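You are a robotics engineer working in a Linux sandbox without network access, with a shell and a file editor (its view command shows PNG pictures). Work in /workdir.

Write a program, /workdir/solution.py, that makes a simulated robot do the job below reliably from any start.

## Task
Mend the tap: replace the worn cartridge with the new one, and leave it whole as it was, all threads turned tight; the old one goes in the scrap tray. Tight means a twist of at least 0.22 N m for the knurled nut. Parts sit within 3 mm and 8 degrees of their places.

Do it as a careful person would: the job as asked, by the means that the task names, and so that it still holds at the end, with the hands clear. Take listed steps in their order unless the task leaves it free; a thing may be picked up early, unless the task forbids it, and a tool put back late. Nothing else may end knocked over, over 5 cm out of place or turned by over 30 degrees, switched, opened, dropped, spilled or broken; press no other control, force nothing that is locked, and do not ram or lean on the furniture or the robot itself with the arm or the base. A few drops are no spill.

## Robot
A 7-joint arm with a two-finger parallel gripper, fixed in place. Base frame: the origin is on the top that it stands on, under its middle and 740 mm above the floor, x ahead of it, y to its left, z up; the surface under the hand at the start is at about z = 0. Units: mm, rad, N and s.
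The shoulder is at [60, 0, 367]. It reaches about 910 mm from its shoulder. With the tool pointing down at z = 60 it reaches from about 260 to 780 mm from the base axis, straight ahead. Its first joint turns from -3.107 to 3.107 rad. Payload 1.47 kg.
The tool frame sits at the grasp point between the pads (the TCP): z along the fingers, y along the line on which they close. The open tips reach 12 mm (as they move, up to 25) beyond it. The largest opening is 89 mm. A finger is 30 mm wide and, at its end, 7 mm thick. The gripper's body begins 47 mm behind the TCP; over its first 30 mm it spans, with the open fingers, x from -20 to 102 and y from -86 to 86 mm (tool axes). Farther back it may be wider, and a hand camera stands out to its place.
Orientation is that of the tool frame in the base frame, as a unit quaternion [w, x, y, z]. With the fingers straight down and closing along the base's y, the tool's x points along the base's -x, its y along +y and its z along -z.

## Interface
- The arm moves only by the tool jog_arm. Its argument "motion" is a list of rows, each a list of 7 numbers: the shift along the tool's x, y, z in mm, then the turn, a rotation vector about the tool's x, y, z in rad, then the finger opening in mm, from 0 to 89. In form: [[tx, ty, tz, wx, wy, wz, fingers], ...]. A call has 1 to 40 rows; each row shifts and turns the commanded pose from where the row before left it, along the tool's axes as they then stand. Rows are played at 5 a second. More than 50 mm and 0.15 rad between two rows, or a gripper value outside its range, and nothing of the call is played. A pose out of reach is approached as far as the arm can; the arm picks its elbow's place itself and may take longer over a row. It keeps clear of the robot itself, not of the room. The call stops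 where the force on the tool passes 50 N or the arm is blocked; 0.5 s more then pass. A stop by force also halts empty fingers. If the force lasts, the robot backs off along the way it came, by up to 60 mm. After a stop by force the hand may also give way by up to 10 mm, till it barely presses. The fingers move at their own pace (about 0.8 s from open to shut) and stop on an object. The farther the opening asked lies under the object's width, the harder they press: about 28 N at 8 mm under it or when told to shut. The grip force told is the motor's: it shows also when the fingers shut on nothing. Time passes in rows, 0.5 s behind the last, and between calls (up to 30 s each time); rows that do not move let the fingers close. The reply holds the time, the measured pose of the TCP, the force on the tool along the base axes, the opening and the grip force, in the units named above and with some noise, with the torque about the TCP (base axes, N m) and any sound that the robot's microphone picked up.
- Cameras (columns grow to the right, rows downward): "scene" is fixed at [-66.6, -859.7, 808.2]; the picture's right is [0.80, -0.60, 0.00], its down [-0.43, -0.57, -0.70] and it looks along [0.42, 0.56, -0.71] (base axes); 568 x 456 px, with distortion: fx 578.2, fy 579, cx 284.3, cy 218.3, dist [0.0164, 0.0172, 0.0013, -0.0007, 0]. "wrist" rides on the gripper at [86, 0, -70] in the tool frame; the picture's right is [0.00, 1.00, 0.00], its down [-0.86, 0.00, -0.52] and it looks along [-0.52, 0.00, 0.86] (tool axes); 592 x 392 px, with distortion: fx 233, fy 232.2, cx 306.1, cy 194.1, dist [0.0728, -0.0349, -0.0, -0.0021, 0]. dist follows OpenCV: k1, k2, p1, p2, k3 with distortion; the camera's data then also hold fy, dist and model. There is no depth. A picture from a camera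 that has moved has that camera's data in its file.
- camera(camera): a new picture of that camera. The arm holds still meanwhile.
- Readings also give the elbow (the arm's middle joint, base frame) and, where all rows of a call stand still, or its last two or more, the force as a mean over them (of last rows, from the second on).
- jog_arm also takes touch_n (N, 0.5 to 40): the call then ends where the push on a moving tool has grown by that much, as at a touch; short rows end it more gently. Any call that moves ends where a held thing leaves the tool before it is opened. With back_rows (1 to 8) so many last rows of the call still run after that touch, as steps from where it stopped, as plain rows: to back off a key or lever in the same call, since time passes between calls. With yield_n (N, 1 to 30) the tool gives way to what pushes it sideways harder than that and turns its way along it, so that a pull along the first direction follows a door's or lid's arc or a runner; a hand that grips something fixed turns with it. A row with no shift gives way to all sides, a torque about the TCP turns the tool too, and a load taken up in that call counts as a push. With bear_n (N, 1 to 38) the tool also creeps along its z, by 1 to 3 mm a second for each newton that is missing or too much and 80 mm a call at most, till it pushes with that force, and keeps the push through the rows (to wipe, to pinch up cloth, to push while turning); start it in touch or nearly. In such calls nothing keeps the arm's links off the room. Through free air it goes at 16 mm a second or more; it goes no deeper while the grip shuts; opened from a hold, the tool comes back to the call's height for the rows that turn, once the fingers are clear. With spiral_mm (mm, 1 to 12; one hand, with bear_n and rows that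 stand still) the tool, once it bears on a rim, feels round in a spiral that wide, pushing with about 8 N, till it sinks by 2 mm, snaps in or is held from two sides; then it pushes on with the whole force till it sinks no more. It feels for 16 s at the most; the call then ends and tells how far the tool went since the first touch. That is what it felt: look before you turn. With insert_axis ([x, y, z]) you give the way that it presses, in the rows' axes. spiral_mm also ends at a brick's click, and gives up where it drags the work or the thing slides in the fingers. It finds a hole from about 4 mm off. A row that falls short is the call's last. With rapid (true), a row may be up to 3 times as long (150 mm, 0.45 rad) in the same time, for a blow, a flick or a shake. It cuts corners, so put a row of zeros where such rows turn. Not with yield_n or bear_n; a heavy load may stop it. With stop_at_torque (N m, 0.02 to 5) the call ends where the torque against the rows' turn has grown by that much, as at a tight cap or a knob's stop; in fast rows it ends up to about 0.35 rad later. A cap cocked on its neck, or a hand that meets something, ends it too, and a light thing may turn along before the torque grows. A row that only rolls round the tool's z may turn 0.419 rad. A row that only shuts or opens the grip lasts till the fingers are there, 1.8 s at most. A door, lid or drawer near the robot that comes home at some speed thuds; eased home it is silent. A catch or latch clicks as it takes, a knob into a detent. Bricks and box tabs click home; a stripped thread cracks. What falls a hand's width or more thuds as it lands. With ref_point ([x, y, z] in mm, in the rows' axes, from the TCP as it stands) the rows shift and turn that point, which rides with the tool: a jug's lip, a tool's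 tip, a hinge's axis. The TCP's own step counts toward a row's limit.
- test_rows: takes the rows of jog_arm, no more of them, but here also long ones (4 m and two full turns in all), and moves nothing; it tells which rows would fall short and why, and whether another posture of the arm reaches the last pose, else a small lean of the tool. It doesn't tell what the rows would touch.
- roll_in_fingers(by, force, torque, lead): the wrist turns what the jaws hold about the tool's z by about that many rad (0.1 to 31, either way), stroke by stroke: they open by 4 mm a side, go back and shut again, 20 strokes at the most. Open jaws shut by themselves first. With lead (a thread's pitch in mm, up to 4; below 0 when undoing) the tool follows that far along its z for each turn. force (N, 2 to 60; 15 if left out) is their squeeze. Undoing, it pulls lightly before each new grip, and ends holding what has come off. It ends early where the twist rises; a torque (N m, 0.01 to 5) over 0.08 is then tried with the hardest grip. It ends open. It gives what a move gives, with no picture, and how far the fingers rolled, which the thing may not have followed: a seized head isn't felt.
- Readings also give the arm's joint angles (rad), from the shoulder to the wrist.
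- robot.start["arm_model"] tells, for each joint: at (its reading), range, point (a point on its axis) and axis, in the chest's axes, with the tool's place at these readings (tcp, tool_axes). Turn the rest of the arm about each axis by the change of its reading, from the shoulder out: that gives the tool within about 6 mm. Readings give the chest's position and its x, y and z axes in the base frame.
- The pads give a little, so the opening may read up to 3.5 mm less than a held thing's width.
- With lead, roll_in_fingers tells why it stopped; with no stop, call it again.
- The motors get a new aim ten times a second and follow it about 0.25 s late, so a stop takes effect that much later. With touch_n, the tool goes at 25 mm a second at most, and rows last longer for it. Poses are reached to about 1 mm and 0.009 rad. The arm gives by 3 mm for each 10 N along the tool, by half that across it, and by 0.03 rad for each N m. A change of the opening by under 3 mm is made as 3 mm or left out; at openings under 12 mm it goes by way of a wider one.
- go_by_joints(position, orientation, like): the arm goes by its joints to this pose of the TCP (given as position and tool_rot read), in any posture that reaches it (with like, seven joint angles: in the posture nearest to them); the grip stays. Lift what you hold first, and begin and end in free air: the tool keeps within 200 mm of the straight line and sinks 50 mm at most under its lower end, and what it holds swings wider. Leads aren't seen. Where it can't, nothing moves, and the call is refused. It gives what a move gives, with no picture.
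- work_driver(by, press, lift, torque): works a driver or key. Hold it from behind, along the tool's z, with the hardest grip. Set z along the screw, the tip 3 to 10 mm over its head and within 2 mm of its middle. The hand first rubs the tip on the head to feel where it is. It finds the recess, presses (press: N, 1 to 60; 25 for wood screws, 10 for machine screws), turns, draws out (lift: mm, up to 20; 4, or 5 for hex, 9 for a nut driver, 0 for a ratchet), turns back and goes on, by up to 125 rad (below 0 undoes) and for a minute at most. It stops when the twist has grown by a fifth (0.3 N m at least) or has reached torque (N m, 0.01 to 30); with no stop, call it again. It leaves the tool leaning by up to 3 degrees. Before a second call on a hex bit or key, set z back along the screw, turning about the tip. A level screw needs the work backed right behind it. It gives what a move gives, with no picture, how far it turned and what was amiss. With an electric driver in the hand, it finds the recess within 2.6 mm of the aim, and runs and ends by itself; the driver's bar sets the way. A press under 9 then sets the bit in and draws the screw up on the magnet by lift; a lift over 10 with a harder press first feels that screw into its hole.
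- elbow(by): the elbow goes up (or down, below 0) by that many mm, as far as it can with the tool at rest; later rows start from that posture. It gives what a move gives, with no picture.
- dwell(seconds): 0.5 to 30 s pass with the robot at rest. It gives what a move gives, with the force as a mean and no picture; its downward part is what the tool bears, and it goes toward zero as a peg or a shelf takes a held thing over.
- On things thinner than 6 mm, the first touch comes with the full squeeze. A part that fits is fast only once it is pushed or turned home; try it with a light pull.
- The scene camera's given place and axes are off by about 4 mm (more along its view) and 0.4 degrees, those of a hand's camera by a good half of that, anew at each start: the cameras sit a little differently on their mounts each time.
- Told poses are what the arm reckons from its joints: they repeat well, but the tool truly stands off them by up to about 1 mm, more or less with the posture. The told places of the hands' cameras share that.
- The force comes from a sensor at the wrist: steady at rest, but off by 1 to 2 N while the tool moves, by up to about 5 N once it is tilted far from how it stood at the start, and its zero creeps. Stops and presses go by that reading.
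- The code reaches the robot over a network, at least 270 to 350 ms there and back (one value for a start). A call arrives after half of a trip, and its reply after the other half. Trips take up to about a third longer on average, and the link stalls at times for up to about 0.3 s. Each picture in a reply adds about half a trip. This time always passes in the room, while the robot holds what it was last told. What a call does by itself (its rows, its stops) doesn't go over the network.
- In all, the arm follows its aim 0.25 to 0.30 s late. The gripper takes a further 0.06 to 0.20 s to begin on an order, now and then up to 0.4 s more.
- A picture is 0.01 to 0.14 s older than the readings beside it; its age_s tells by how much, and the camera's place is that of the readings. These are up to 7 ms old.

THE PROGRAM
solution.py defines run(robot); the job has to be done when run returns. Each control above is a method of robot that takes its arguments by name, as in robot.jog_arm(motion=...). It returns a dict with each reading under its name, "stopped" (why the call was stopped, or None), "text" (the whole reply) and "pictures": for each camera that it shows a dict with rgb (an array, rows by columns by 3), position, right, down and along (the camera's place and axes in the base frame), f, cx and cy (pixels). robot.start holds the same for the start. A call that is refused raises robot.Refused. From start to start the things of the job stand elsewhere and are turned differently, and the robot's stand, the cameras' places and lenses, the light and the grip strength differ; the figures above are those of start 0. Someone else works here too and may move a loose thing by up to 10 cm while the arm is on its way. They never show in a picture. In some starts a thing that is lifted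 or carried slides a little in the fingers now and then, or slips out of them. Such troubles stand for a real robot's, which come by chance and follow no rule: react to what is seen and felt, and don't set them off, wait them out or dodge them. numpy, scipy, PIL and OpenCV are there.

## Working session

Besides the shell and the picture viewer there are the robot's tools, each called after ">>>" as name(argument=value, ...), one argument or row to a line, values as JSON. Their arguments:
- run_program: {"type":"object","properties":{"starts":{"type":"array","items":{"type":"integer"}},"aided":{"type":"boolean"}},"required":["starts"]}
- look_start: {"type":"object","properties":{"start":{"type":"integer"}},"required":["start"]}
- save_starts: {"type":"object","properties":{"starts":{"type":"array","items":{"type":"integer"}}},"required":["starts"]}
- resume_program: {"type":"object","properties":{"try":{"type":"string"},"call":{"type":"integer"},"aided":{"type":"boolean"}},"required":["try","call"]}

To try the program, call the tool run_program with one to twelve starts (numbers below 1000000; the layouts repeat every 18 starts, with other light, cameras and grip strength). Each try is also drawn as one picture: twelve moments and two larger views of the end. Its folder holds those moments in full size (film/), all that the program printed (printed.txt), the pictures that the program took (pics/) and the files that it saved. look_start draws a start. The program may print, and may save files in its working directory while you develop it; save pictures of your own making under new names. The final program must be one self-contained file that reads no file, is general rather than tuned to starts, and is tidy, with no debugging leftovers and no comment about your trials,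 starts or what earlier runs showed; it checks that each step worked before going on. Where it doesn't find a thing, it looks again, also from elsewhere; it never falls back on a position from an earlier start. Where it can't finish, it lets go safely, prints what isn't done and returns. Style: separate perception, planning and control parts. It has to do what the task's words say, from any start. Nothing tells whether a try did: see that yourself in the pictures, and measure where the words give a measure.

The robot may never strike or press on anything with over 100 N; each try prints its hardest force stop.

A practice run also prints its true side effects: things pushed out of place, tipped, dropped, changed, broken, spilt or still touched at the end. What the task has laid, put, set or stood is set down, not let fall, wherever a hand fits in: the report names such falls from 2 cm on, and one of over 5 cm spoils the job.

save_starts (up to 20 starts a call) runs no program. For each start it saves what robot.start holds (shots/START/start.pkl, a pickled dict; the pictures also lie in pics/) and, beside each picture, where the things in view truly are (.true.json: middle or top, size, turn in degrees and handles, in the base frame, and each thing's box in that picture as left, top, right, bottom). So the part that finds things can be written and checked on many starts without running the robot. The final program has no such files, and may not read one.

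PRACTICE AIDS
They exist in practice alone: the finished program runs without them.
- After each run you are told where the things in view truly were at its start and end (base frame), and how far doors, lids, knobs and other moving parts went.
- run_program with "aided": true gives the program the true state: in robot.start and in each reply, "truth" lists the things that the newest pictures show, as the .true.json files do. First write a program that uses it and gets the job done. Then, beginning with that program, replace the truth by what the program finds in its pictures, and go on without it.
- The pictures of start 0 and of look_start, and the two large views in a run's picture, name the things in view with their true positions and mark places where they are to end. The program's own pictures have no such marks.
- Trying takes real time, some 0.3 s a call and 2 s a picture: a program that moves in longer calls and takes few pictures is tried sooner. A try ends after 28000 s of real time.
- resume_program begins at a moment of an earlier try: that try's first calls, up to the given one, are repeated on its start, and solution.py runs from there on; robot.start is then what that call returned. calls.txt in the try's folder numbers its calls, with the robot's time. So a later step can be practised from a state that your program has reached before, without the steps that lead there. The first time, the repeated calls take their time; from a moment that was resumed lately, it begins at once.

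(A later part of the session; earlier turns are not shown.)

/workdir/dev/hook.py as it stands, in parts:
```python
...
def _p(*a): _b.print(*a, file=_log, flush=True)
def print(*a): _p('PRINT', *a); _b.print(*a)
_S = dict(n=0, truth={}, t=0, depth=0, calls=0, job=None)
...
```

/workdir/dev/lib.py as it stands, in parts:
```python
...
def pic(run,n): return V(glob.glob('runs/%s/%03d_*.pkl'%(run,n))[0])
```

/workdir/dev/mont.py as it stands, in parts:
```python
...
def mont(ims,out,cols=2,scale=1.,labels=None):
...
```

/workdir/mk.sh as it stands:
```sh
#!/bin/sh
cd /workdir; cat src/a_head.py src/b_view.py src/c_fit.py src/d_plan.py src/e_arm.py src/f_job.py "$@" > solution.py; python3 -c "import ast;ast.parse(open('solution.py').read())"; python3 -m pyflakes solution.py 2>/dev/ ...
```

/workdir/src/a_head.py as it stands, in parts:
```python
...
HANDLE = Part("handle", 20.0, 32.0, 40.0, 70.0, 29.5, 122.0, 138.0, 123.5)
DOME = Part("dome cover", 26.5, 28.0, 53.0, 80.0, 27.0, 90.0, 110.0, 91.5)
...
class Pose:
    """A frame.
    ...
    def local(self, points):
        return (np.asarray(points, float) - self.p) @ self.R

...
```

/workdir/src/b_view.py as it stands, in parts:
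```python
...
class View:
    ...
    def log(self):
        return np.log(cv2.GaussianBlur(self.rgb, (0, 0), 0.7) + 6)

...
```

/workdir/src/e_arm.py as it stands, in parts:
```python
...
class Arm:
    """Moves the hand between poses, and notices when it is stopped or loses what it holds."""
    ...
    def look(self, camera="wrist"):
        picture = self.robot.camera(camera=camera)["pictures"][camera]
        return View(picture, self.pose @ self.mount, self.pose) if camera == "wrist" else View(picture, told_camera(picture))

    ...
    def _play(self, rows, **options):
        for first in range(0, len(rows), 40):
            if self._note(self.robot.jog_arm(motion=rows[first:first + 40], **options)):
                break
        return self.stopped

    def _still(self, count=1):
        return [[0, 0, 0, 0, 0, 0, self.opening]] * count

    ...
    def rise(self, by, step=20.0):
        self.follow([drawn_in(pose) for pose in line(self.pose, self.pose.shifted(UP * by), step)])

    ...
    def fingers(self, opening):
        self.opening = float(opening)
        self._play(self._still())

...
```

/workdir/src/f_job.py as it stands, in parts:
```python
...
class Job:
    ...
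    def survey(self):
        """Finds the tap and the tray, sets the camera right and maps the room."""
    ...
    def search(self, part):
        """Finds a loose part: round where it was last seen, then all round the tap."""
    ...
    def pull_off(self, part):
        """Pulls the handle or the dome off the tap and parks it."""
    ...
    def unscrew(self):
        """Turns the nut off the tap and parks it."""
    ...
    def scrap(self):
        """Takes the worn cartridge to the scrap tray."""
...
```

```bash
cd /workdir; grep -n -B12 -A14 "RAISED Dropped" runs/025_start1/log.txt | cut -c1-170 | head -120; nproc; free -g
```

```text
88-  scrap t=279
89-    take_from_tap t=279 worn cartridge 
90-      reach_round t=279 worn cartridge 
91-        travel t=281 [ 199.6 -325.5  189. ] y60 p-0 r-2.2
92-      note_grip t=289 worn cartridge [ 199.6 -325.9   72. ] y90 p-0 r-2.7
93-        | #17 fit worn cartridge sup 0.24 moved [-0.5 -0.7  0. ] tilt 0.0 err [-1.7 -1.  -0. ] 0deg tilt 0
94-        | #17 fit worn cartridge sup 0.39 moved [1.  1.9 1.4] tilt 2.1 err [ 1.3 -1.   1.4] 0deg tilt 0
95-        held [ -0.1  -0.1 -62.3] y30 p-0 r2.6 gap 23.6
96-    choose t=297 
97-      -> [ 376.9 -213.6   66.3] y-30 p0 r-0.1
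98-    travel t=297 [ 376.9 -213.6  150. ] y-30 p0 r-0.1
99-      | stop: stopped in row 11: the held thing left the tool [ 340.3 -250.   178.9] [ 0.  -0.6 -0.2] 0.0
100:      RAISED Dropped the worn cartridge slipped out of the fingers
101:    RAISED Dropped the worn cartridge slipped out of the fingers
102-PRINT Mishap: the worn cartridge slipped out of the fingers.
103-  recover t=302 
104-    retrieve t=304 worn cartridge
105-      spot t=305 worn cartridge   200
106-        | #18 find worn cartridge (200, 0.0) sup 0.36 [ 325.1 -296.3    0. ] err [108.  -35.7  17.1] -101deg tilt 90
107-        | #18 find worn cartridge (200, 4.0) sup 0.31 [ 185.6 -360.3    4. ] err [ -20.9 -119.    20.7] -101deg tilt 90
108-        | #18 find worn cartridge (200, 21.4) sup 0.33 [ 236.9 -259.2   21.4] err [ 15.4 -11.7  38.4] -101deg tilt 90
109-        -> False
110-      search t=305 worn cartridge
111-        travel t=305 [ 340.4 -249.7  200. ] y-42 p-0 r0.0
112-        spot t=308 worn cartridge   200
113-          | #19 find worn cartridge (200, 0.0) sup 0.31 [ 324.7 -295.3    0. ] err [108.9  30.3  17. ] -101deg tilt 90
114-          | #19 find worn cartridge (200, 4.0) sup 0.29 [ 325.4 -295.8    4. ] err [109.7  30.3  21. ] -101deg tilt 90
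115-          | #19 find worn cartridge (200, 21.4) sup 0.26 [ 332.9 -354.1   21.4] err [154.1  -8.3  38.3] -101deg tilt 90
2
               total        used        free      shared  buff/cache   available
Mem:               3           0           3           0           0           3
Swap:              0           0           0
```

```bash
cd /workdir; cat dev/mont.py; cat > /tmp/a.py <<'E'
exec(open('dev/lib.py').read())
ims=[]
for r,n in (('025_start1',18),('025_start1',19),('025_start1',20),('025_start1',21)):
    v=pic(r,n); ims.append(v.rgb.astype(np.uint8)); print(v.truth.get('worn cartridge'))
for r in ('025_start3',):
    f=sorted(glob.glob('runs/%s/*retrieve*'%r))[0]; n=int(f.split('/')[-1][:3])
    for k in (0,1,2,3):
        v=pic(r,n+k); ims.append(v.rgb.astype(np.uint8)); print(v.truth.get('new cartridge'))
mont(ims,'/tmp/m.png',3,1)
E
python3 /tmp/a.py
```

```text
import sys,pickle,numpy as np,cv2
def load(f):
    if f.endswith('.pkl'): return pickle.load(open(f,'rb'))['rgb']
    return cv2.imread(f)[:,:,::-1]
def mont(ims,out,cols=2,scale=1.,labels=None):
    ims=[cv2.resize(np.ascontiguousarray(i),None,fx=scale,fy=scale,interpolation=cv2.INTER_CUBIC) for i in ims]
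    H=max(i.shape[0] for i in ims);W=max(i.shape[1] for i in ims)
    rows=(len(ims)+cols-1)//cols
    o=np.zeros((rows*H,cols*W,3),np.uint8)
    for j,i in enumerate(ims):
        o[(j//cols)*H:(j//cols)*H+i.shape[0],(j%cols)*W:(j%cols)*W+i.shape[1]]=i
        if labels: cv2.putText(o,str(labels[j]),((j%cols)*W+3,(j//cols)*H+14),0,0.45,(255,255,0),1,cv2.LINE_AA)
    cv2.imwrite(out,o[:,:,::-1])
if __name__=='__main__':
    out,cols,scale=sys.argv[1],int(sys.argv[2]),float(sys.argv[3])
    fs=sys.argv[4:]
    crop=None
    if fs[0].startswith('c='): crop=list(map(int,fs[0][2:].split(',')));fs=fs[1:]
    ims=[load(f) for f in fs]
    if crop: ims=[i[crop[1]:crop[3],crop[0]:crop[2]] for i in ims]
    mont(ims,out,cols,scale,[f.split('/')[-1] for f in fs])
{'name': 'worn cartridge', 'centre': [223.0, -244.0, 16.0], 'size': [33.0, 36.0, 66.0], 'yaw': -169.0, 'tilt': 90, 'foot_top_z': [-9.0, 40.0]}
{'name': 'worn cartridge', 'centre': [223.0, -244.0, 16.0], 'size': [33.0, 36.0, 66.0], 'yaw': -169.0, 'tilt': 90, 'foot_top_z': [-9.0, 40.0]}
{'name': 'worn cartridge', 'centre': [223.0, -244.0, 16.0], 'size': [33.0, 36.0, 66.0], 'yaw': -169.0, 'tilt': 90, 'foot_top_z': [-9.0, 40.0]}
{'name': 'worn cartridge', 'centre': [223.0, -244.0, 16.0], 'size': [33.0, 36.0, 66.0], 'yaw': -169.0, 'tilt': 90, 'foot_top_z': [-9.0, 40.0]}
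{'name': 'new cartridge', 'centre': [245.0, -323.0, 27.0], 'size': [33.0, 36.0, 66.0], 'yaw': 86.0, 'tilt': 66, 'foot_top_z': [-7.0, 61.0]}
{'name': 'new cartridge', 'centre': [245.0, -323.0, 27.0], 'size': [33.0, 36.0, 66.0], 'yaw': 86.0, 'tilt': 66, 'foot_top_z': [-7.0, 61.0]}
{'name': 'new cartridge', 'centre': [245.0, -323.0, 27.0], 'size': [33.0, 36.0, 66.0], 'yaw': 86.0, 'tilt': 66, 'foot_top_z': [-7.0, 61.0]}
{'name': 'new cartridge', 'centre': [245.0, -323.0, 27.0], 'size': [33.0, 36.0, 66.0], 'yaw': 86.0, 'tilt': 66, 'foot_top_z': [-7.0, 61.0]}
```

View /tmp/m.png

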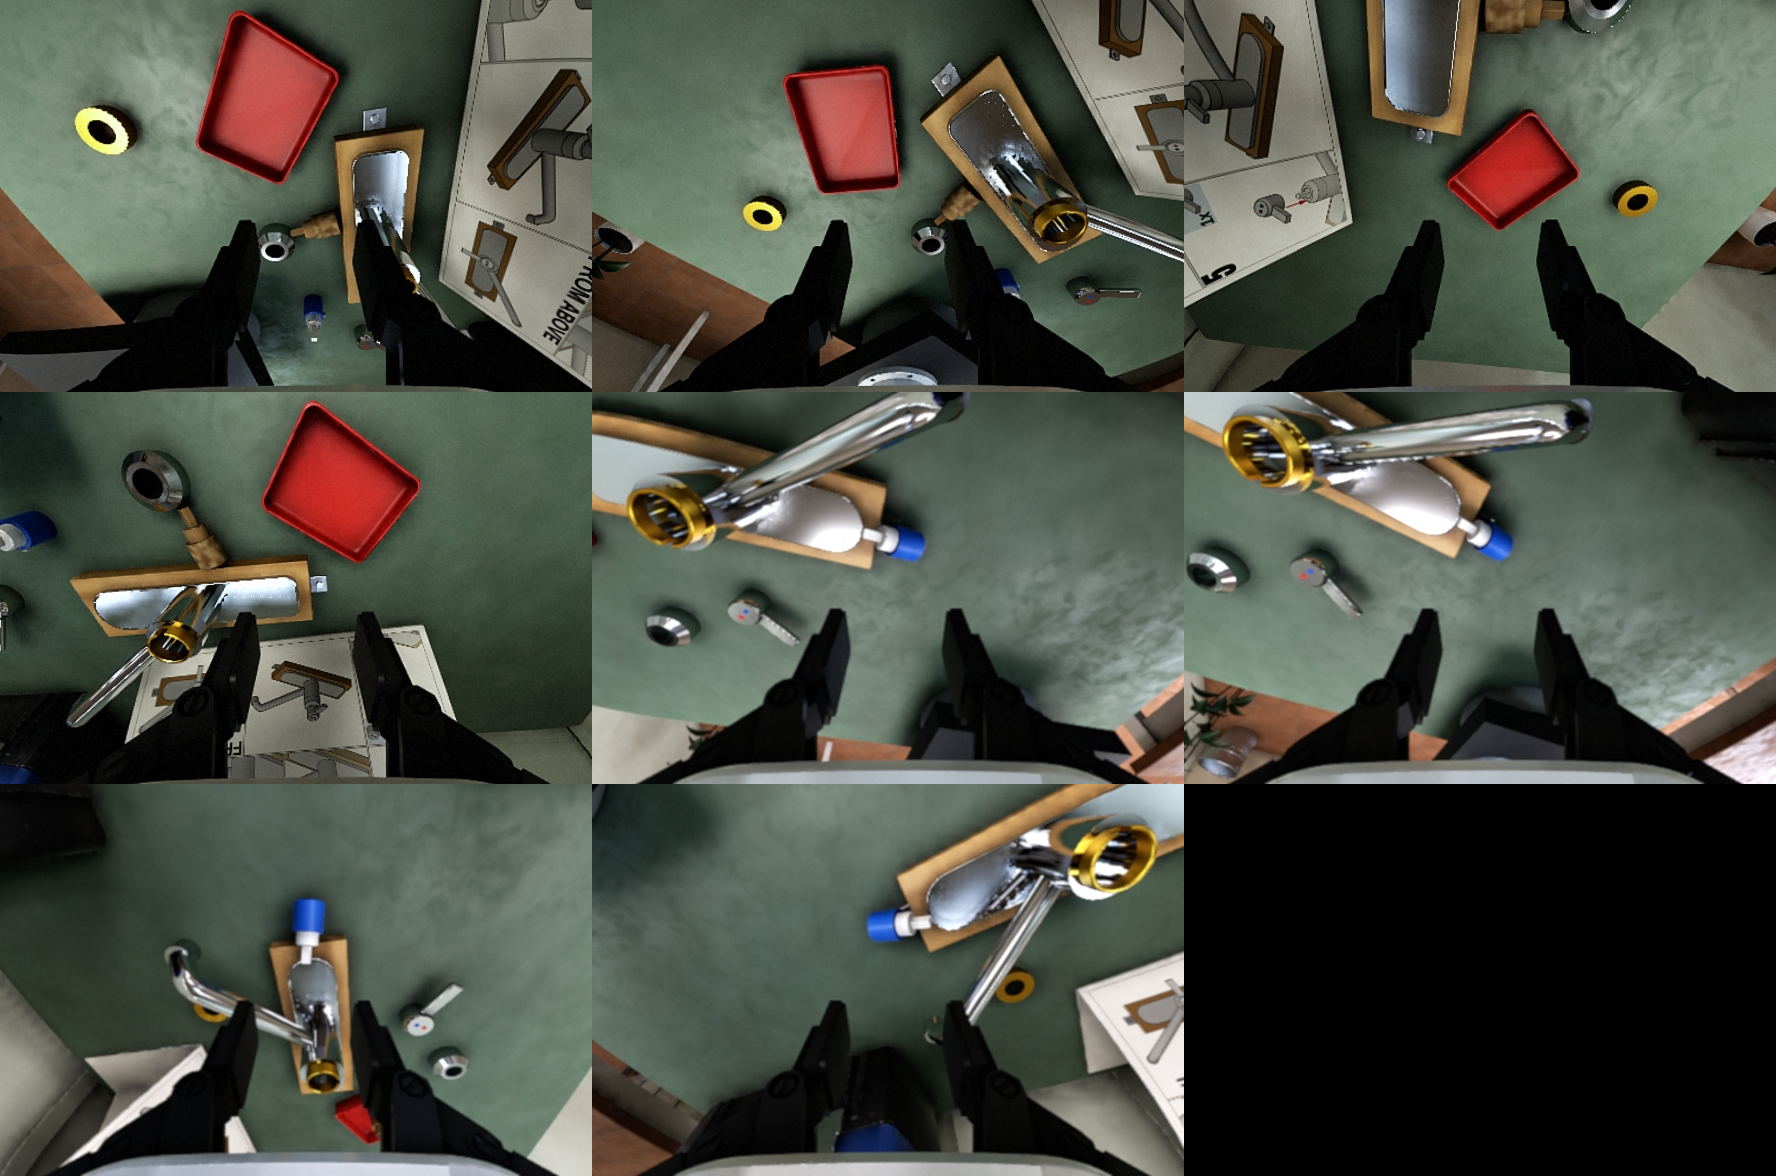

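```bash
cd /workdir; cat > dev/t14.py <<'E'
exec(open('dev/lib.py').read())
for d in sorted(glob.glob('runs/'+sys.argv[1])):
    try: L_=open(d+'/log.txt').read().split('\n')
    except: continue
    rs=sorted(glob.glob(d+'/*_retrieve.pkl')); k=0
    for i,l in enumerate(L_):
        if 'PRINT Mishap' in l and 'slipped' in l:
            j=i
            while 'RAISED' in L_[j-1]: j-=1
            ctx=[m.group(1) for x in L_[:j] for m in [re.match(r'\s*(\w+) t=',x)] if m][-2:]
            name=l.split('the ')[1].split(' slipped')[0]
            m=re.search(r'\[(.*?)\]',L_[j-1]); p=np.array(m.group(1).split(),float) if m else np.zeros(3)
            if k>=len(rs): continue
            n=int(rs[k].split('/')[-1][:3]); k+=1
            for q in range(6):
                try: v=pic(d[5:],n+q)
                except: break
                t=v.truth.get({'handle':'tap handle'}.get(name,name))
                if t: break
            tap=Pose(*v.d['tap'])
            print(d[5:],n,name,ctx,'hand',tap.local(p).round(),'->',t and (tap.local(t['centre']).round(),t['tilt']))
E
python3 dev/t14.py '02[3-5]*'; grep -l "left the tool" runs/0[01]*/printed.txt runs/02[0-2]*/printed.txt runs/*/log.txt 2>/dev/null | tr '\n' ' '
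```

```text
024_start10 9 handle ['spot', 'set_down'] hand [183. -15.  90.] -> (array([179., -50.,  16.]), 0)
024_start10 16 knurled nut ['choose', 'travel'] hand [326. 299.   0.] -> (array([ 80., -53.,   8.]), 180)
024_start8 18 worn cartridge ['travel', 'note_grip'] hand [  0.   1. 173.] -> (array([ -0.,  -0., 110.]), 4)
025_start1 18 worn cartridge ['choose', 'travel'] hand [  75. -141.  179.] -> (array([ 81., -24.,  16.]), 90)
025_start15 8 handle ['choose', 'travel'] hand [ 41.  -4. 200.] -> (array([ 277., -103.,   16.]), 0)
025_start15 26 dome cover ['travel', 'set_down'] hand [140.   1.  58.] -> (array([102.,  -1.,  14.]), 0)
025_start15 32 worn cartridge ['travel', 'note_grip'] hand [  0.   0. 157.] -> (array([  3.,  -1., 105.]), 0)
025_start3 32 new cartridge ['note_grip', 'travel'] hand [326. 401.   0.] -> (array([  3., 156.,  27.]), 66)
runs/018_start10/printed.txt runs/018_start8/printed.txt runs/019_start15/log.txt runs/019_start26/log.txt runs/019_start41/log.txt runs/023_start14/log.txt runs/024_start10/log.txt runs/024_start4/log.txt runs/024_start8/log.txt runs/025_start0/log.txt runs/025_start1/log.txt runs/025_start12/log.txt runs/025_start15/log.txt runs/025_start16/log.txt runs/025_start3/log.txt 
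```

```bash
cd /workdir; cat > dev/t15.py <<'E'
import re,glob,sys,numpy as np
for f in sorted(glob.glob('runs/%s/log.txt'%sys.argv[1])):
    ctx=''
    for l in open(f):
        m=re.match(r'\s*(\w+) t=',l)
        if m: ctx=m.group(1)
        m=re.search(r'fit (.*) sup (\S+) moved \[(.*?)\]',l)
        if m and ctx=='check_hold' and np.linalg.norm(np.array(m.group(3).split(),float))>2.2 and 'worn' not in l: print(f[5:-8],l.strip())
E
python3 dev/t15.py '02[3-5]*'; sed -n 1,75p runs/025_start15/log.txt | cut -c1-150 | grep -v "find "; ls runs/025_start15/ | grep -v pkl; ls runs/025_start15/film
```

```text
023_start10 | #12 fit dome cover sup 0.85 moved [-0.8  0.7  2.8] tilt 0.5 err [0.4 0.9 0.5] 0deg tilt 0
023_start2 | #9 fit handle sup 0.62 moved [-1.4 -2.4 -1.6] tilt 0.2 err [-1.1 -2.2 -1.7] -0deg tilt 0
023_start2 | #27 fit new cartridge sup 0.44 moved [ 1.4 -1.6 -1.6] tilt 0.6 err [ 3.9 -3.9 -4.8] -1deg tilt 0
023_start4 | #9 fit handle sup 0.53 moved [-2.5  0.1 -1.3] tilt 0.2 err [-1.5 -0.4 -1.6] 1deg tilt 0
023_start4 | #28 fit new cartridge sup 0.46 moved [ 2.5  1.2 -0.8] tilt 4.4 err [-0.  -0.4 -4.5] -0deg tilt 3
023_start5 | #26 fit new cartridge sup 0.47 moved [ 1.9 -2.3  6.3] tilt 0.1 err [-0.7 -0.4  2. ] -1deg tilt 0
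023_start5 | #27 fit new cartridge sup 0.44 moved [ 1.7 -1.9  5.7] tilt 0.3 err [-1.1  0.7  0.9] -1deg tilt 0
023_start5 | #28 fit new cartridge sup 0.38 moved [ 1.8 -1.5  2.1] tilt 3.4 err [-0.6  0.5 -2.8] -0deg tilt 3
024_start10 | #33 fit new cartridge sup 0.35 moved [-2.2  0.6 -1.3] tilt 1.0 err [-2.4  1.5 -2.1] 2deg tilt 0
024_start14 | #9 fit handle sup 0.50 moved [-2.2 -1.3 -1.4] tilt 0.2 err [-1.1 -0.8 -1.7] 1deg tilt 0
024_start14 | #12 fit dome cover sup 0.09 moved [ 0.7 -1.2 -1.8] tilt 0.5 err [  1.8  -1.1 -15. ] -0deg tilt 1
024_start14 | #32 fit knurled nut sup 0.67 moved [ 0.5 -0.1 -2.5] tilt 0.6 err [ 0.2 -0.5 -1. ] -165deg tilt 1
024_start2 | #9 fit handle sup 0.72 moved [-0.8 -1.7 -1.4] tilt 0.6 err [-1.2 -2.4 -1.3] 0deg tilt 0
024_start4 | #9 fit handle sup 0.50 moved [-3.4  0.  -1.8] tilt 0.2 err [-1.7  0.1 -1.6] -0deg tilt 0
024_start4 | #12 fit dome cover sup 0.75 moved [-0.3 -0.   3.5] tilt 0.6 err [ 1.1  0.4 -1. ] 0deg tilt 0
024_start4 | #16 fit knurled nut sup 0.75 moved [-0.3 -0.3 -5.9] tilt 0.2 err [ 0.2 -0.2 -1.4] -151deg tilt 0
025_start0 | #34 fit new cartridge sup 0.43 moved [ 0.3  4.7 -1.6] tilt 6.2 err [-4.2  0.1 -0.1] -0deg tilt 1
025_start1 | #9 fit handle sup 0.76 moved [ 1.2  2.  -1.1] tilt 1.7 err [-0.7  1.  -0.1] 0deg tilt 0
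025_start12 | #12 fit dome cover sup 0.11 moved [ 2.1 -1.   3.6] tilt 2.2 err [-1.9  0.9 -5.7] 0deg tilt 0
025_start15 | #43 fit new cartridge sup 0.56 moved [-0.4  2.3 -0.5] tilt 3.3 err [-2.3  1.3 -0.9] 0deg tilt 0
025_start15 | #79 fit handle sup 0.46 moved [2.3 0.4 0.2] tilt 2.3 err [ 2.8 -0.2 -1.3] 14deg tilt 1
025_start15 | #81 fit handle sup 0.53 moved [-1.7 -0.5  1.6] tilt 0.4 err [ 1.9 -0.5 -0.6] 6deg tilt 1
025_start16 | #29 fit new cartridge sup 0.56 moved [-0.5 -0.8  2.3] tilt 4.8 err [0.5 0.4 2.3] 1deg tilt 0
025_start16 | #37 fit new cartridge sup 0.46 moved [-2.2 -1.2 -1.7] tilt 2.2 err [-3.1 -0.3 -2.1] 0deg tilt 0
025_start16 | #50 fit dome cover sup 0.82 moved [ 0.1 -0.1  2.7] tilt 0.8 err [ 0.4 -0.4  0.1] -120deg tilt 0
025_start3 | #9 fit handle sup 0.66 moved [-2.4  1.1 -1.3] tilt 0.6 err [-0.5 -0.7 -1. ] 2deg tilt 0
run t=0
  survey t=0
    travel t=0 [310. 508. 345.] y180 p-0 r-2.0
    travel t=4 [268.4 633.  345. ] y106 p-0 r-0.6
    travel t=8 [240. 378. 345.] y42 p-0 r0.4
    travel t=12 [330. 508. 250.] y100 p-0 r-0.7
    travel t=16 [330. 508. 195.] y180 p-0 r-2.1
    spot t=22 new cartridge   420
      -> True
  pull_off t=22 handle
    take_from_tap t=22 handle 
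      reach_round t=22 handle 
        travel t=26 [326.7 499.4 206.5] y-0 p-0 r1.1
      note_grip t=38 handle [326.7 499.4 122. ] y180 p-0 r-2.1
        | #7 fit handle sup 0.64 moved [-1.3 -0.5  0. ] tilt 0.0 err [-0.2 -1.   0. ] -0deg tilt 0
        | #7 fit handle sup 0.75 moved [ 0.2 -0.4  1.1] tilt 0.5 err [ 1.4 -0.9  1.1] -1deg tilt 0
        held [  0.   -0.1 -29.5] y180 p0 r0.0 gap 39.7
    | heard: pop
    lift_clear t=45
    park t=47
      choose t=47 
        -> [186.6 499.6  29.5] y90 p0 r-0.2
      travel t=47 [186.6 499.6 150. ] y90 p0 r-0.2
        | stop: stopped in row 5: the held thing left the tool [285.9 503.3 200.1] [ 0.2 -0.7 -0.5] 2.9
        RAISED Dropped the handle slipped out of the fingers
      RAISED Dropped the handle slipped out of the fingers
    RAISED Dropped the handle slipped out of the fingers
PRINT Mishap: the handle slipped out of the fingers.
  recover t=50 
    retrieve t=51 handle
      spot t=53 handle   200
        -> False
      search t=53 handle
        travel t=53 [285.9 503.3 200. ] y66 p-0 r0.0
        spot t=56 handle   200
          -> False
        travel t=56 [285.9 503.3 200. ] y-60 p-0 r2.2
        spot t=62 handle   200
          -> False
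        travel t=62 [285.9 503.3 200. ] y-168 p-0 r-2.2
        spot t=72 handle   200
          -> False
        travel t=72 [326.7 499.5 290. ] y62 p-0 r0.0
        spot t=79 handle   290
          -> False
        travel t=79 [176.1 320.  290. ] y70 p-0 r0.0
        spot t=83 handle   290
calls.txt
film
film.png
log.txt
pics
printed.txt
solution.py
00_0s.png
01_22s.png
02_51s.png
03_96s.png
04_126s.png
05_160s.png
06_241s.png
07_325s.png
08_410s.png
09_580s.png
10_725s.png
11_862s.png
```

```bash
cd /workdir; cat > /tmp/a.py <<'E'
exec(open('dev/lib.py').read())
ims=[]
for n in (8,9,10,12):
    v=pic('025_start15',n); ims.append(v.rgb.astype(np.uint8)); print(v.truth.get('tap handle'))
for n in (12,):
    v=pic('024_start14',n); ims.append(v.rgb.astype(np.uint8)); print(v.truth.get('dome cover'),v.hand.p)
    v=pic('025_start12',n); ims.append(v.rgb.astype(np.uint8)); print(v.truth.get('dome cover'),v.hand.p)
mont(ims,'/tmp/m.png',3,1)
E
python3 /tmp/a.py; grep -n "find handle" runs/025_start15/log.txt | cut -c1-170 | head -40
```

```text
{'name': 'tap handle', 'centre': [50.0, 603.0, 16.0], 'size': [40.0, 95.0, 32.0], 'yaw': -105.0, 'tilt': 0, 'foot_top_z': [0.0, 32.0]}
{'name': 'tap handle', 'centre': [50.0, 603.0, 16.0], 'size': [40.0, 95.0, 32.0], 'yaw': -105.0, 'tilt': 0, 'foot_top_z': [0.0, 32.0]}
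{'name': 'tap handle', 'centre': [50.0, 603.0, 16.0], 'size': [40.0, 95.0, 32.0], 'yaw': -105.0, 'tilt': 0, 'foot_top_z': [0.0, 32.0]}
{'name': 'tap handle', 'centre': [50.0, 603.0, 16.0], 'size': [40.0, 95.0, 32.0], 'yaw': -105.0, 'tilt': 0, 'foot_top_z': [0.0, 32.0]}
{'name': 'dome cover', 'centre': [422.0, 162.0, 24.0], 'size': [53.0, 53.0, 28.0], 'yaw': 120.0, 'tilt': 1, 'foot_top_z': [10.0, 39.0]} [422.7 162.7  23.2]
{'name': 'dome cover', 'centre': [-60.0, -266.0, 20.0], 'size': [53.0, 53.0, 28.0], 'yaw': 0.0, 'tilt': 0, 'foot_top_z': [6.0, 34.0]} [ -59.5 -265.9   22.7]
43:        | #8 find handle (200, 0.0) sup 0.31 [363.4 493.3   0. ] err [ 215.9 -214.9    1.1] -75deg tilt 0
44:        | #8 find handle (200, 4.0) sup 0.39 [360.5 494.    4. ] err [ 213.5 -213.     5.1] -77deg tilt 0
45:        | #8 find handle (200, 21.4) sup 0.51 [103.1 590.9  21.4] err [ 21.7 -15.9  21.5] 13deg tilt 0
50:          | #9 find handle (200, 0.0) sup 0.23 [176.4 304.8  -0. ] err [-224.1 -210.9    1. ] -132deg tilt 0
51:          | #9 find handle (200, 4.0) sup 0.36 [190.1 305.    4. ] err [-218.3 -223.3    5.1] 141deg tilt 0
52:          | #9 find handle (200, 21.4) sup 0.29 [180.9 338.7  21.4] err [-191.3 -200.9   22.4] 8deg tilt 0
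56:          | #10 find handle (200, 0.0) sup 0.10 [193.1 308.1  -0. ] err [307.3 -44.4   0.6] 166deg tilt 0
57:          | #10 find handle (200, 4.0) sup 0.14 [194.1 309.3   4. ] err [306.7 -42.8   4.6] 167deg tilt 0
58:          | #10 find handle (200, 21.4) sup 0.09 [207.6 318.6  21.4] err [305.5 -26.4  21.9] -164deg tilt 0
62:          | #11 find handle (200, 0.0) sup 0.34 [326.2 519.7  -0. ] err [-229.2  124.8    0.7] -83deg tilt 0
63:          | #11 find handle (200, 4.0) sup 0.36 [324.  519.2   4. ] err [-227.   124.9    4.7] -87deg tilt 0
64:          | #11 find handle (200, 21.4) sup 0.39 [314.6 516.4  21.4] err [-217.1  125.6   22.1] -84deg tilt 0
68:          | #12 find handle (290, 0.0) sup 0.47 [182.3 304.6   0. ] err [-208.  -229.8   -1.3] 109deg tilt 0
69:          | #12 find handle (290, 4.0) sup 0.40 [185.  307.5   4. ] err [-204.1 -230.8    2.7] 106deg tilt 0
70:          | #12 find handle (290, 21.4) sup 0.45 [194.6 321.6  21.4] err [-187.2 -232.7   20.1] 108deg tilt 0
74:          | #13 find handle (290, 0.0) sup 0.34 [182.7 304.3   0. ] err [-237.8 -199.3    0.4] -160deg tilt 0
75:          | #13 find handle (290, 4.0) sup 0.38 [183.5 305.3   4. ] err [-236.7 -199.7    4.4] -159deg tilt 0
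76:          | #13 find handle (290, 21.4) sup 0.34 [184.7 310.3  21.4] err [-231.5 -199.    21.8] -157deg tilt 0
80:          | #14 find handle (290, 0.0) sup 0.25 [-108.   405.3   -0. ] err [-220.1  148.1   -1.2] 138deg tilt 0
81:          | #14 find handle (290, 4.0) sup 0.21 [-104.5  409.7    4. ] err [-215.2  145.5    2.8] 139deg tilt 0
82:          | #14 find handle (290, 21.4) sup 0.35 [-107.2  405.9   21.4] err [-219.5  147.4   20.2] 126deg tilt 0
86:          | #15 find handle (290, 0.0) sup 0.31 [517.1 623.1  -0. ] err [ 227.4 -378.3    0.4] 135deg tilt 0
87:          | #15 find handle (290, 4.0) sup 0.31 [515.4 623.8   4. ] err [ 227.3 -376.4    4.4] 136deg tilt 0
88:          | #15 find handle (290, 21.4) sup 0.34 [510.3 627.1  21.4] err [ 227.8 -370.3   21.8] 133deg tilt 0
92:          | #16 find handle (290, 0.0) sup 0.05 [715.6  78.4   0. ] err [ 168.8 -804.7    2. ] -24deg tilt 0
93:          | #16 find handle (290, 4.0) sup 0.06 [707.7 171.9   4. ] err [ 221.7 -727.2    5.5] -95deg tilt 0
94:          | #16 find handle (290, 21.4) sup 0.05 [709.5 173.4  21.4] err [ 224.1 -727.2   22.9] -95deg tilt 0
98:          | #17 find handle (290, 0.0) sup 0.44 [ 76.6 596.4  -0. ] err [ 0.5 -0.1 -0. ] 12deg tilt 0
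99:          | #17 find handle (290, 4.0) sup 0.50 [ 78.3 595.7   4. ] err [-0.4 -1.8  4. ] -15deg tilt 0
100:          | #17 find handle (290, 21.4) sup 0.40 [ 70.7 596.8  21.4] err [ 1.6  5.6 21.4] 13deg tilt 0
104:          | #18 find handle (290, 0.0) sup 0.12 [198.4 297.9   0. ] err [321.2 -21.6   0.3] 153deg tilt 0
105:          | #18 find handle (290, 4.0) sup 0.21 [200.9 300.8   4. ] err [319.7 -18.1   4.3] 157deg tilt 0
106:          | #18 find handle (290, 21.4) sup 0.19 [209.9 307.1  21.4] err [318.   -7.3  21.8] 160deg tilt 0
110:          | #19 find handle (290, 0.0) sup 0.44 [191.4 296.9  -0. ] err [312.  -72.3  -1.5] -154deg tilt 0
111:          | #19 find handle (290, 4.0) sup 0.40 [191.7 296.4   4. ] err [312.6 -72.3   2.5] -154deg tilt 0
112:          | #19 find handle (290, 21.4) sup 0.34 [193.5 294.2  21.4] err [315.5 -71.9  19.9] -152deg tilt 0
116:          | #20 find handle (290, 0.0) sup 0.20 [321.  638.8  -0. ] err [138.7 205.7   0.7] -103deg tilt 0
117:          | #20 find handle (290, 4.0) sup 0.20 [318.1 638.6   4. ] err [136.8 203.6   4.7] -105deg tilt 0
118:          | #20 find handle (290, 21.4) sup 0.35 [-95.8 707.4  21.4] err [-200.1  -46.7   20. ] 111deg tilt 0
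122:          | #21 find handle (290, 0.0) sup 0.36 [632.6 943.9   0. ] err [-63.3 652.9   2.4] -137deg tilt 0
```

View /tmp/m.png

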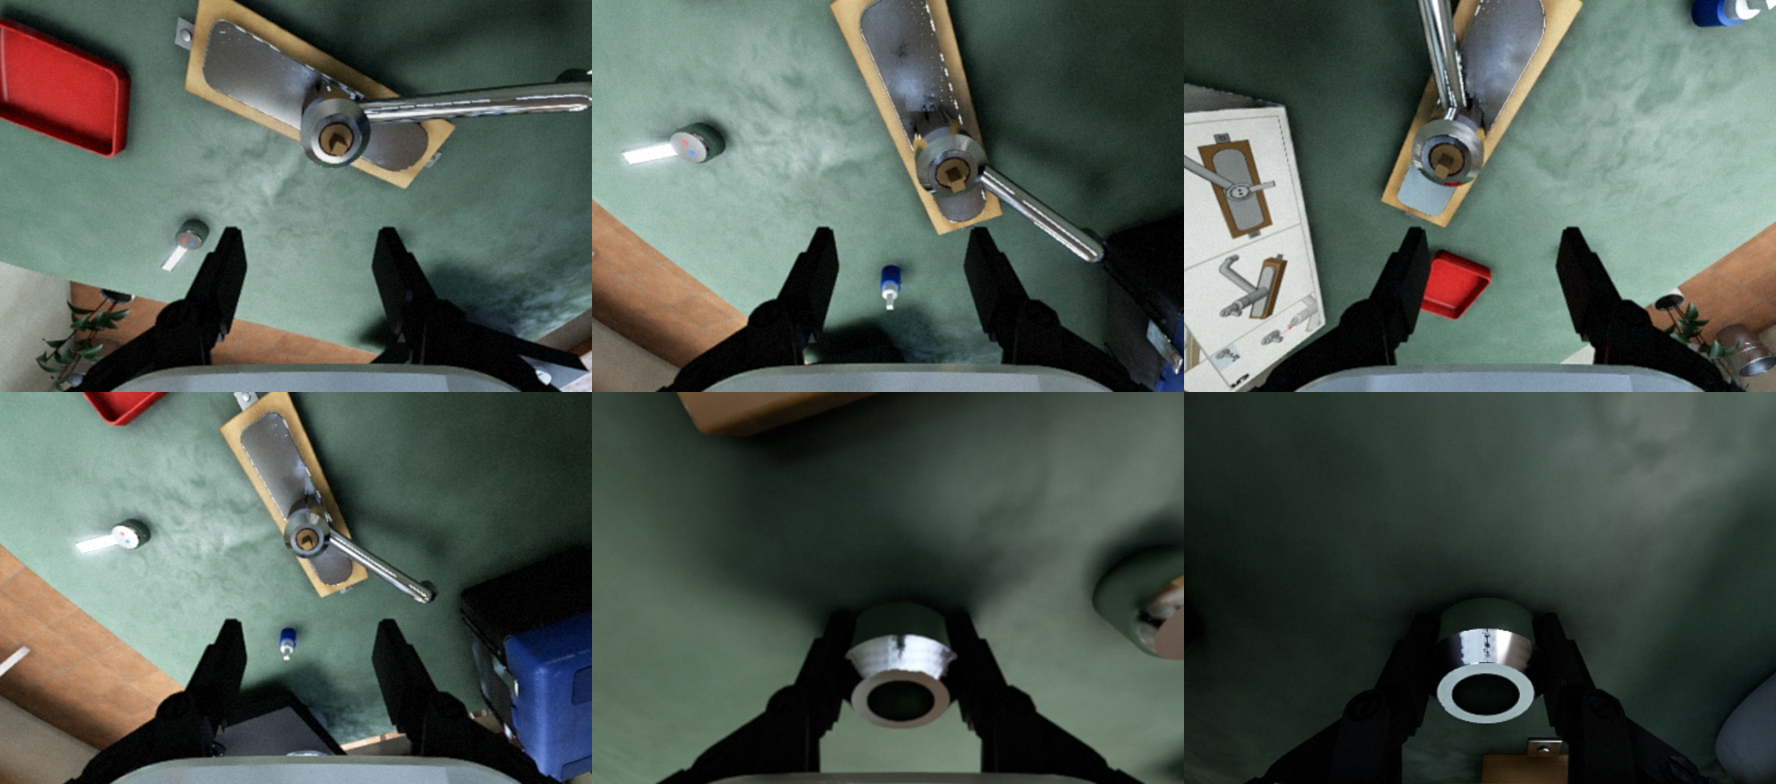

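```bash
cd /workdir; cat > dev/x1.py <<'E'

_grip0 = Arm.grip
def _grip(self, part):
    _grip0(self, part); h = self.holding; self.holding = None
    self.fingers(self.gap - 3.5); self._play(self._still(2)); self.holding = h
    _p('GRIP', self.gap, _S['last']['gripper_force'])
def _grip(self, part):
    self.fingers(part.width - 4.5); self._play(self._still(3)); self.holding = part
    _p('GRIP', self.gap, _S['last']['gripper_force'])
Arm.grip = _grip
def _jrun(self):
    self.survey()
    try:
        self.pull_off(HANDLE); self.pull_off(DOME); self.unscrew(); self.scrap()
    except Trouble as e:
        print(e, self.arm.pose.p, self.arm.gap, _S['last']['gripper_force']); self.arm.rise(60); self.look()
Job.run = _jrun
E
./mk.sh dev/hook.py dev/x1.py
```

```text
(no output)
```

>>> run_program(
  starts=[15,10,1],
  aided=true,
)

```text
start 15: the program ran to its end; ended at 96 s after 46 calls; force stops 0; side effects: none; picture: runs/026_start15/film.png
truly, at the start (base frame, mm): new cartridge middle [177.0, 298.0, 33.0], turned 72.0 degrees; dome cover middle [325.0, 500.0, 104.0], turned -90.0 degrees; tap handle middle [298.0, 500.0, 138.0], turned -90.0 degrees; scrap top [219.0, 761.0, 4.0], turned -90.0 degrees
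truly, at the end (base frame, mm): new cartridge middle [177.0, 298.0, 33.0], turned 72.0 degrees; knurled nut middle [325.0, 500.0, 100.0], turned -90.0 degrees; tap handle middle [186.0, 474.0, 16.0], turned 0.0 degrees; worn cartridge middle [324.0, 500.0, 105.0], turned -90.0 degrees; scrap top [219.0, 761.0, 4.0], turned -90.0 degrees; tap leaflet middle [528.0, 814.0, 133.0], turned -74.0 degrees; scrap tray middle [219.0, 761.0, 13.0], turned -90.0 degrees
the dome cover slipped out of the fingers [405.7 492.  199.9] 48.4 0.1
t 95.8 looks 11 cpu 7

start 10: the program ran to its end; ended at 310 s after 83 calls; force stops 0; side effects: none; picture: runs/026_start10/film.png
truly, at the start (base frame, mm): new cartridge middle [433.0, 123.0, 33.0], turned 1.0 degrees; dome cover middle [442.0, -18.0, 104.0], turned -135.0 degrees; tap handle middle [423.0, 2.0, 138.0], turned -135.0 degrees; scrap top [618.0, 232.0, 4.0], turned -154.0 degrees; scrap tray middle [618.0, 232.0, 13.0], turned -154.0 degrees
truly, at the end (base frame, mm): new cartridge middle [433.0, 123.0, 33.0], turned 1.0 degrees; knurled nut middle [422.0, 241.0, 8.0], turned -105.0 degrees; dome cover middle [503.0, -158.0, 14.0], turned 150.0 degrees; tap handle middle [299.0, 109.0, 16.0], turned -60.0 degrees; worn cartridge middle [615.0, 238.0, 37.0], turned -45.0 degrees; scrap top [618.0, 232.0, 4.0], turned -154.0 degrees; scrap tray middle [618.0, 232.0, 13.0], turned -154.0 degrees; tap leaflet middle [761.0, 31.0, 133.0], turned -137.0 degrees
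truly, parts that move: tool box lid turns from 0 (shut) to 105 (open) degrees: -0 at the start, -0 to -0 on the way, -0 at the end
t 309.5 looks 19 cpu 10

start 1: the program ran to its end; ended at 328 s after 95 calls; force stops 0; side effects: none; picture: runs/026_start1/film.png
truly, at the start (base frame, mm): new cartridge middle [47.0, -221.0, 33.0], turned -10.0 degrees; dome cover middle [200.0, -325.0, 104.0], turned 180.0 degrees; tap handle middle [200.0, -298.0, 138.0], turned 180.0 degrees; scrap top [375.0, -216.0, 4.0], turned 146.0 degrees; scrap tray middle [375.0, -216.0, 13.0], turned 146.0 degrees; tap leaflet middle [293.0, -514.0, 133.0], turned -177.0 degrees
truly, at the end (base frame, mm): new cartridge middle [47.0, -221.0, 33.0], turned -10.0 degrees; knurled nut middle [380.0, -46.0, 8.0], turned -73.0 degrees; dome cover middle [199.0, -185.0, 14.0], turned 150.0 degrees; tap handle middle [-72.0, -328.0, 16.0], turned -30.0 degrees; worn cartridge middle [379.0, -217.0, 37.0], turned 90.0 degrees; scrap top [375.0, -216.0, 4.0], turned 146.0 degrees; scrap tray middle [375.0, -216.0, 13.0], turned 146.0 degrees; tap leaflet middle [293.0, -514.0, 133.0], turned -177.0 degrees
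truly, parts that move: tool box lid turns from 0 (shut) to 105 (open) degrees: -0 at the start, -0 to -0 on the way, -0 at the end
t 327.8 looks 19 cpu 10
```

```bash
cd /workdir; grep GRIP runs/026*/log.txt; tail -12 runs/026_start15/log.txt | cut -c1-150; python3 - <<'E'
exec(open('dev/lib.py').read())
v=pic('026_start15',11); print(v.truth.keys(), v.truth.get('dome cover'))
import cv2
f=sorted(glob.glob('runs/026_start15/film/*'))
mont([v.rgb.astype(np.uint8)]+[cv2.imread(x)[:,:,::-1] for x in f[-2:]],'/tmp/m.png',3,1)
E
```

```text
runs/026_start1/log.txt:GRIP 39.6 18.3
runs/026_start1/log.txt:GRIP 52.7 17.1
runs/026_start1/log.txt:GRIP 46.8 16.7
runs/026_start1/log.txt:GRIP 23.6 16.4
runs/026_start10/log.txt:GRIP 39.6 15.9
runs/026_start10/log.txt:GRIP 52.5 16.8
runs/026_start10/log.txt:GRIP 45.9 17.4
runs/026_start10/log.txt:GRIP 24.0 18.8
runs/026_start15/log.txt:GRIP 39.7 18.3
runs/026_start15/log.txt:GRIP 52.8 16.8
  | heard: pop
  lift_clear t=88
  park t=91
    choose t=91 
      -> [465.8 479.6  26.9] y30 p-0 r0.3
    travel t=91 [465.8 479.6 150. ] y30 p-0 r0.3
      | stop: stopped in row 8: the held thing left the tool [405.7 492.  199.9] [ 0.3 -0.3  0.4] 48.4
      | heard: thud
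      RAISED Dropped the dome cover slipped out of the fingers
    RAISED Dropped the dome cover slipped out of the fingers
  RAISED Dropped the dome cover slipped out of the fingers
PRINT the dome cover slipped out of the fingers [405.7 492.  199.9] 48.4 0.1
dict_keys(['new cartridge', 'knurled nut', 'dome cover', 'tap handle', 'worn cartridge', 'scrap', 'tap leaflet', 'scrap tray']) {'name': 'dome cover', 'centre': [733.0, 849.0, 26.0], 'size': [53.0, 53.0, 28.0], 'yaw': -111.0, 'tilt': 82, 'foot_top_z': [-10.0, 62.0]}
```

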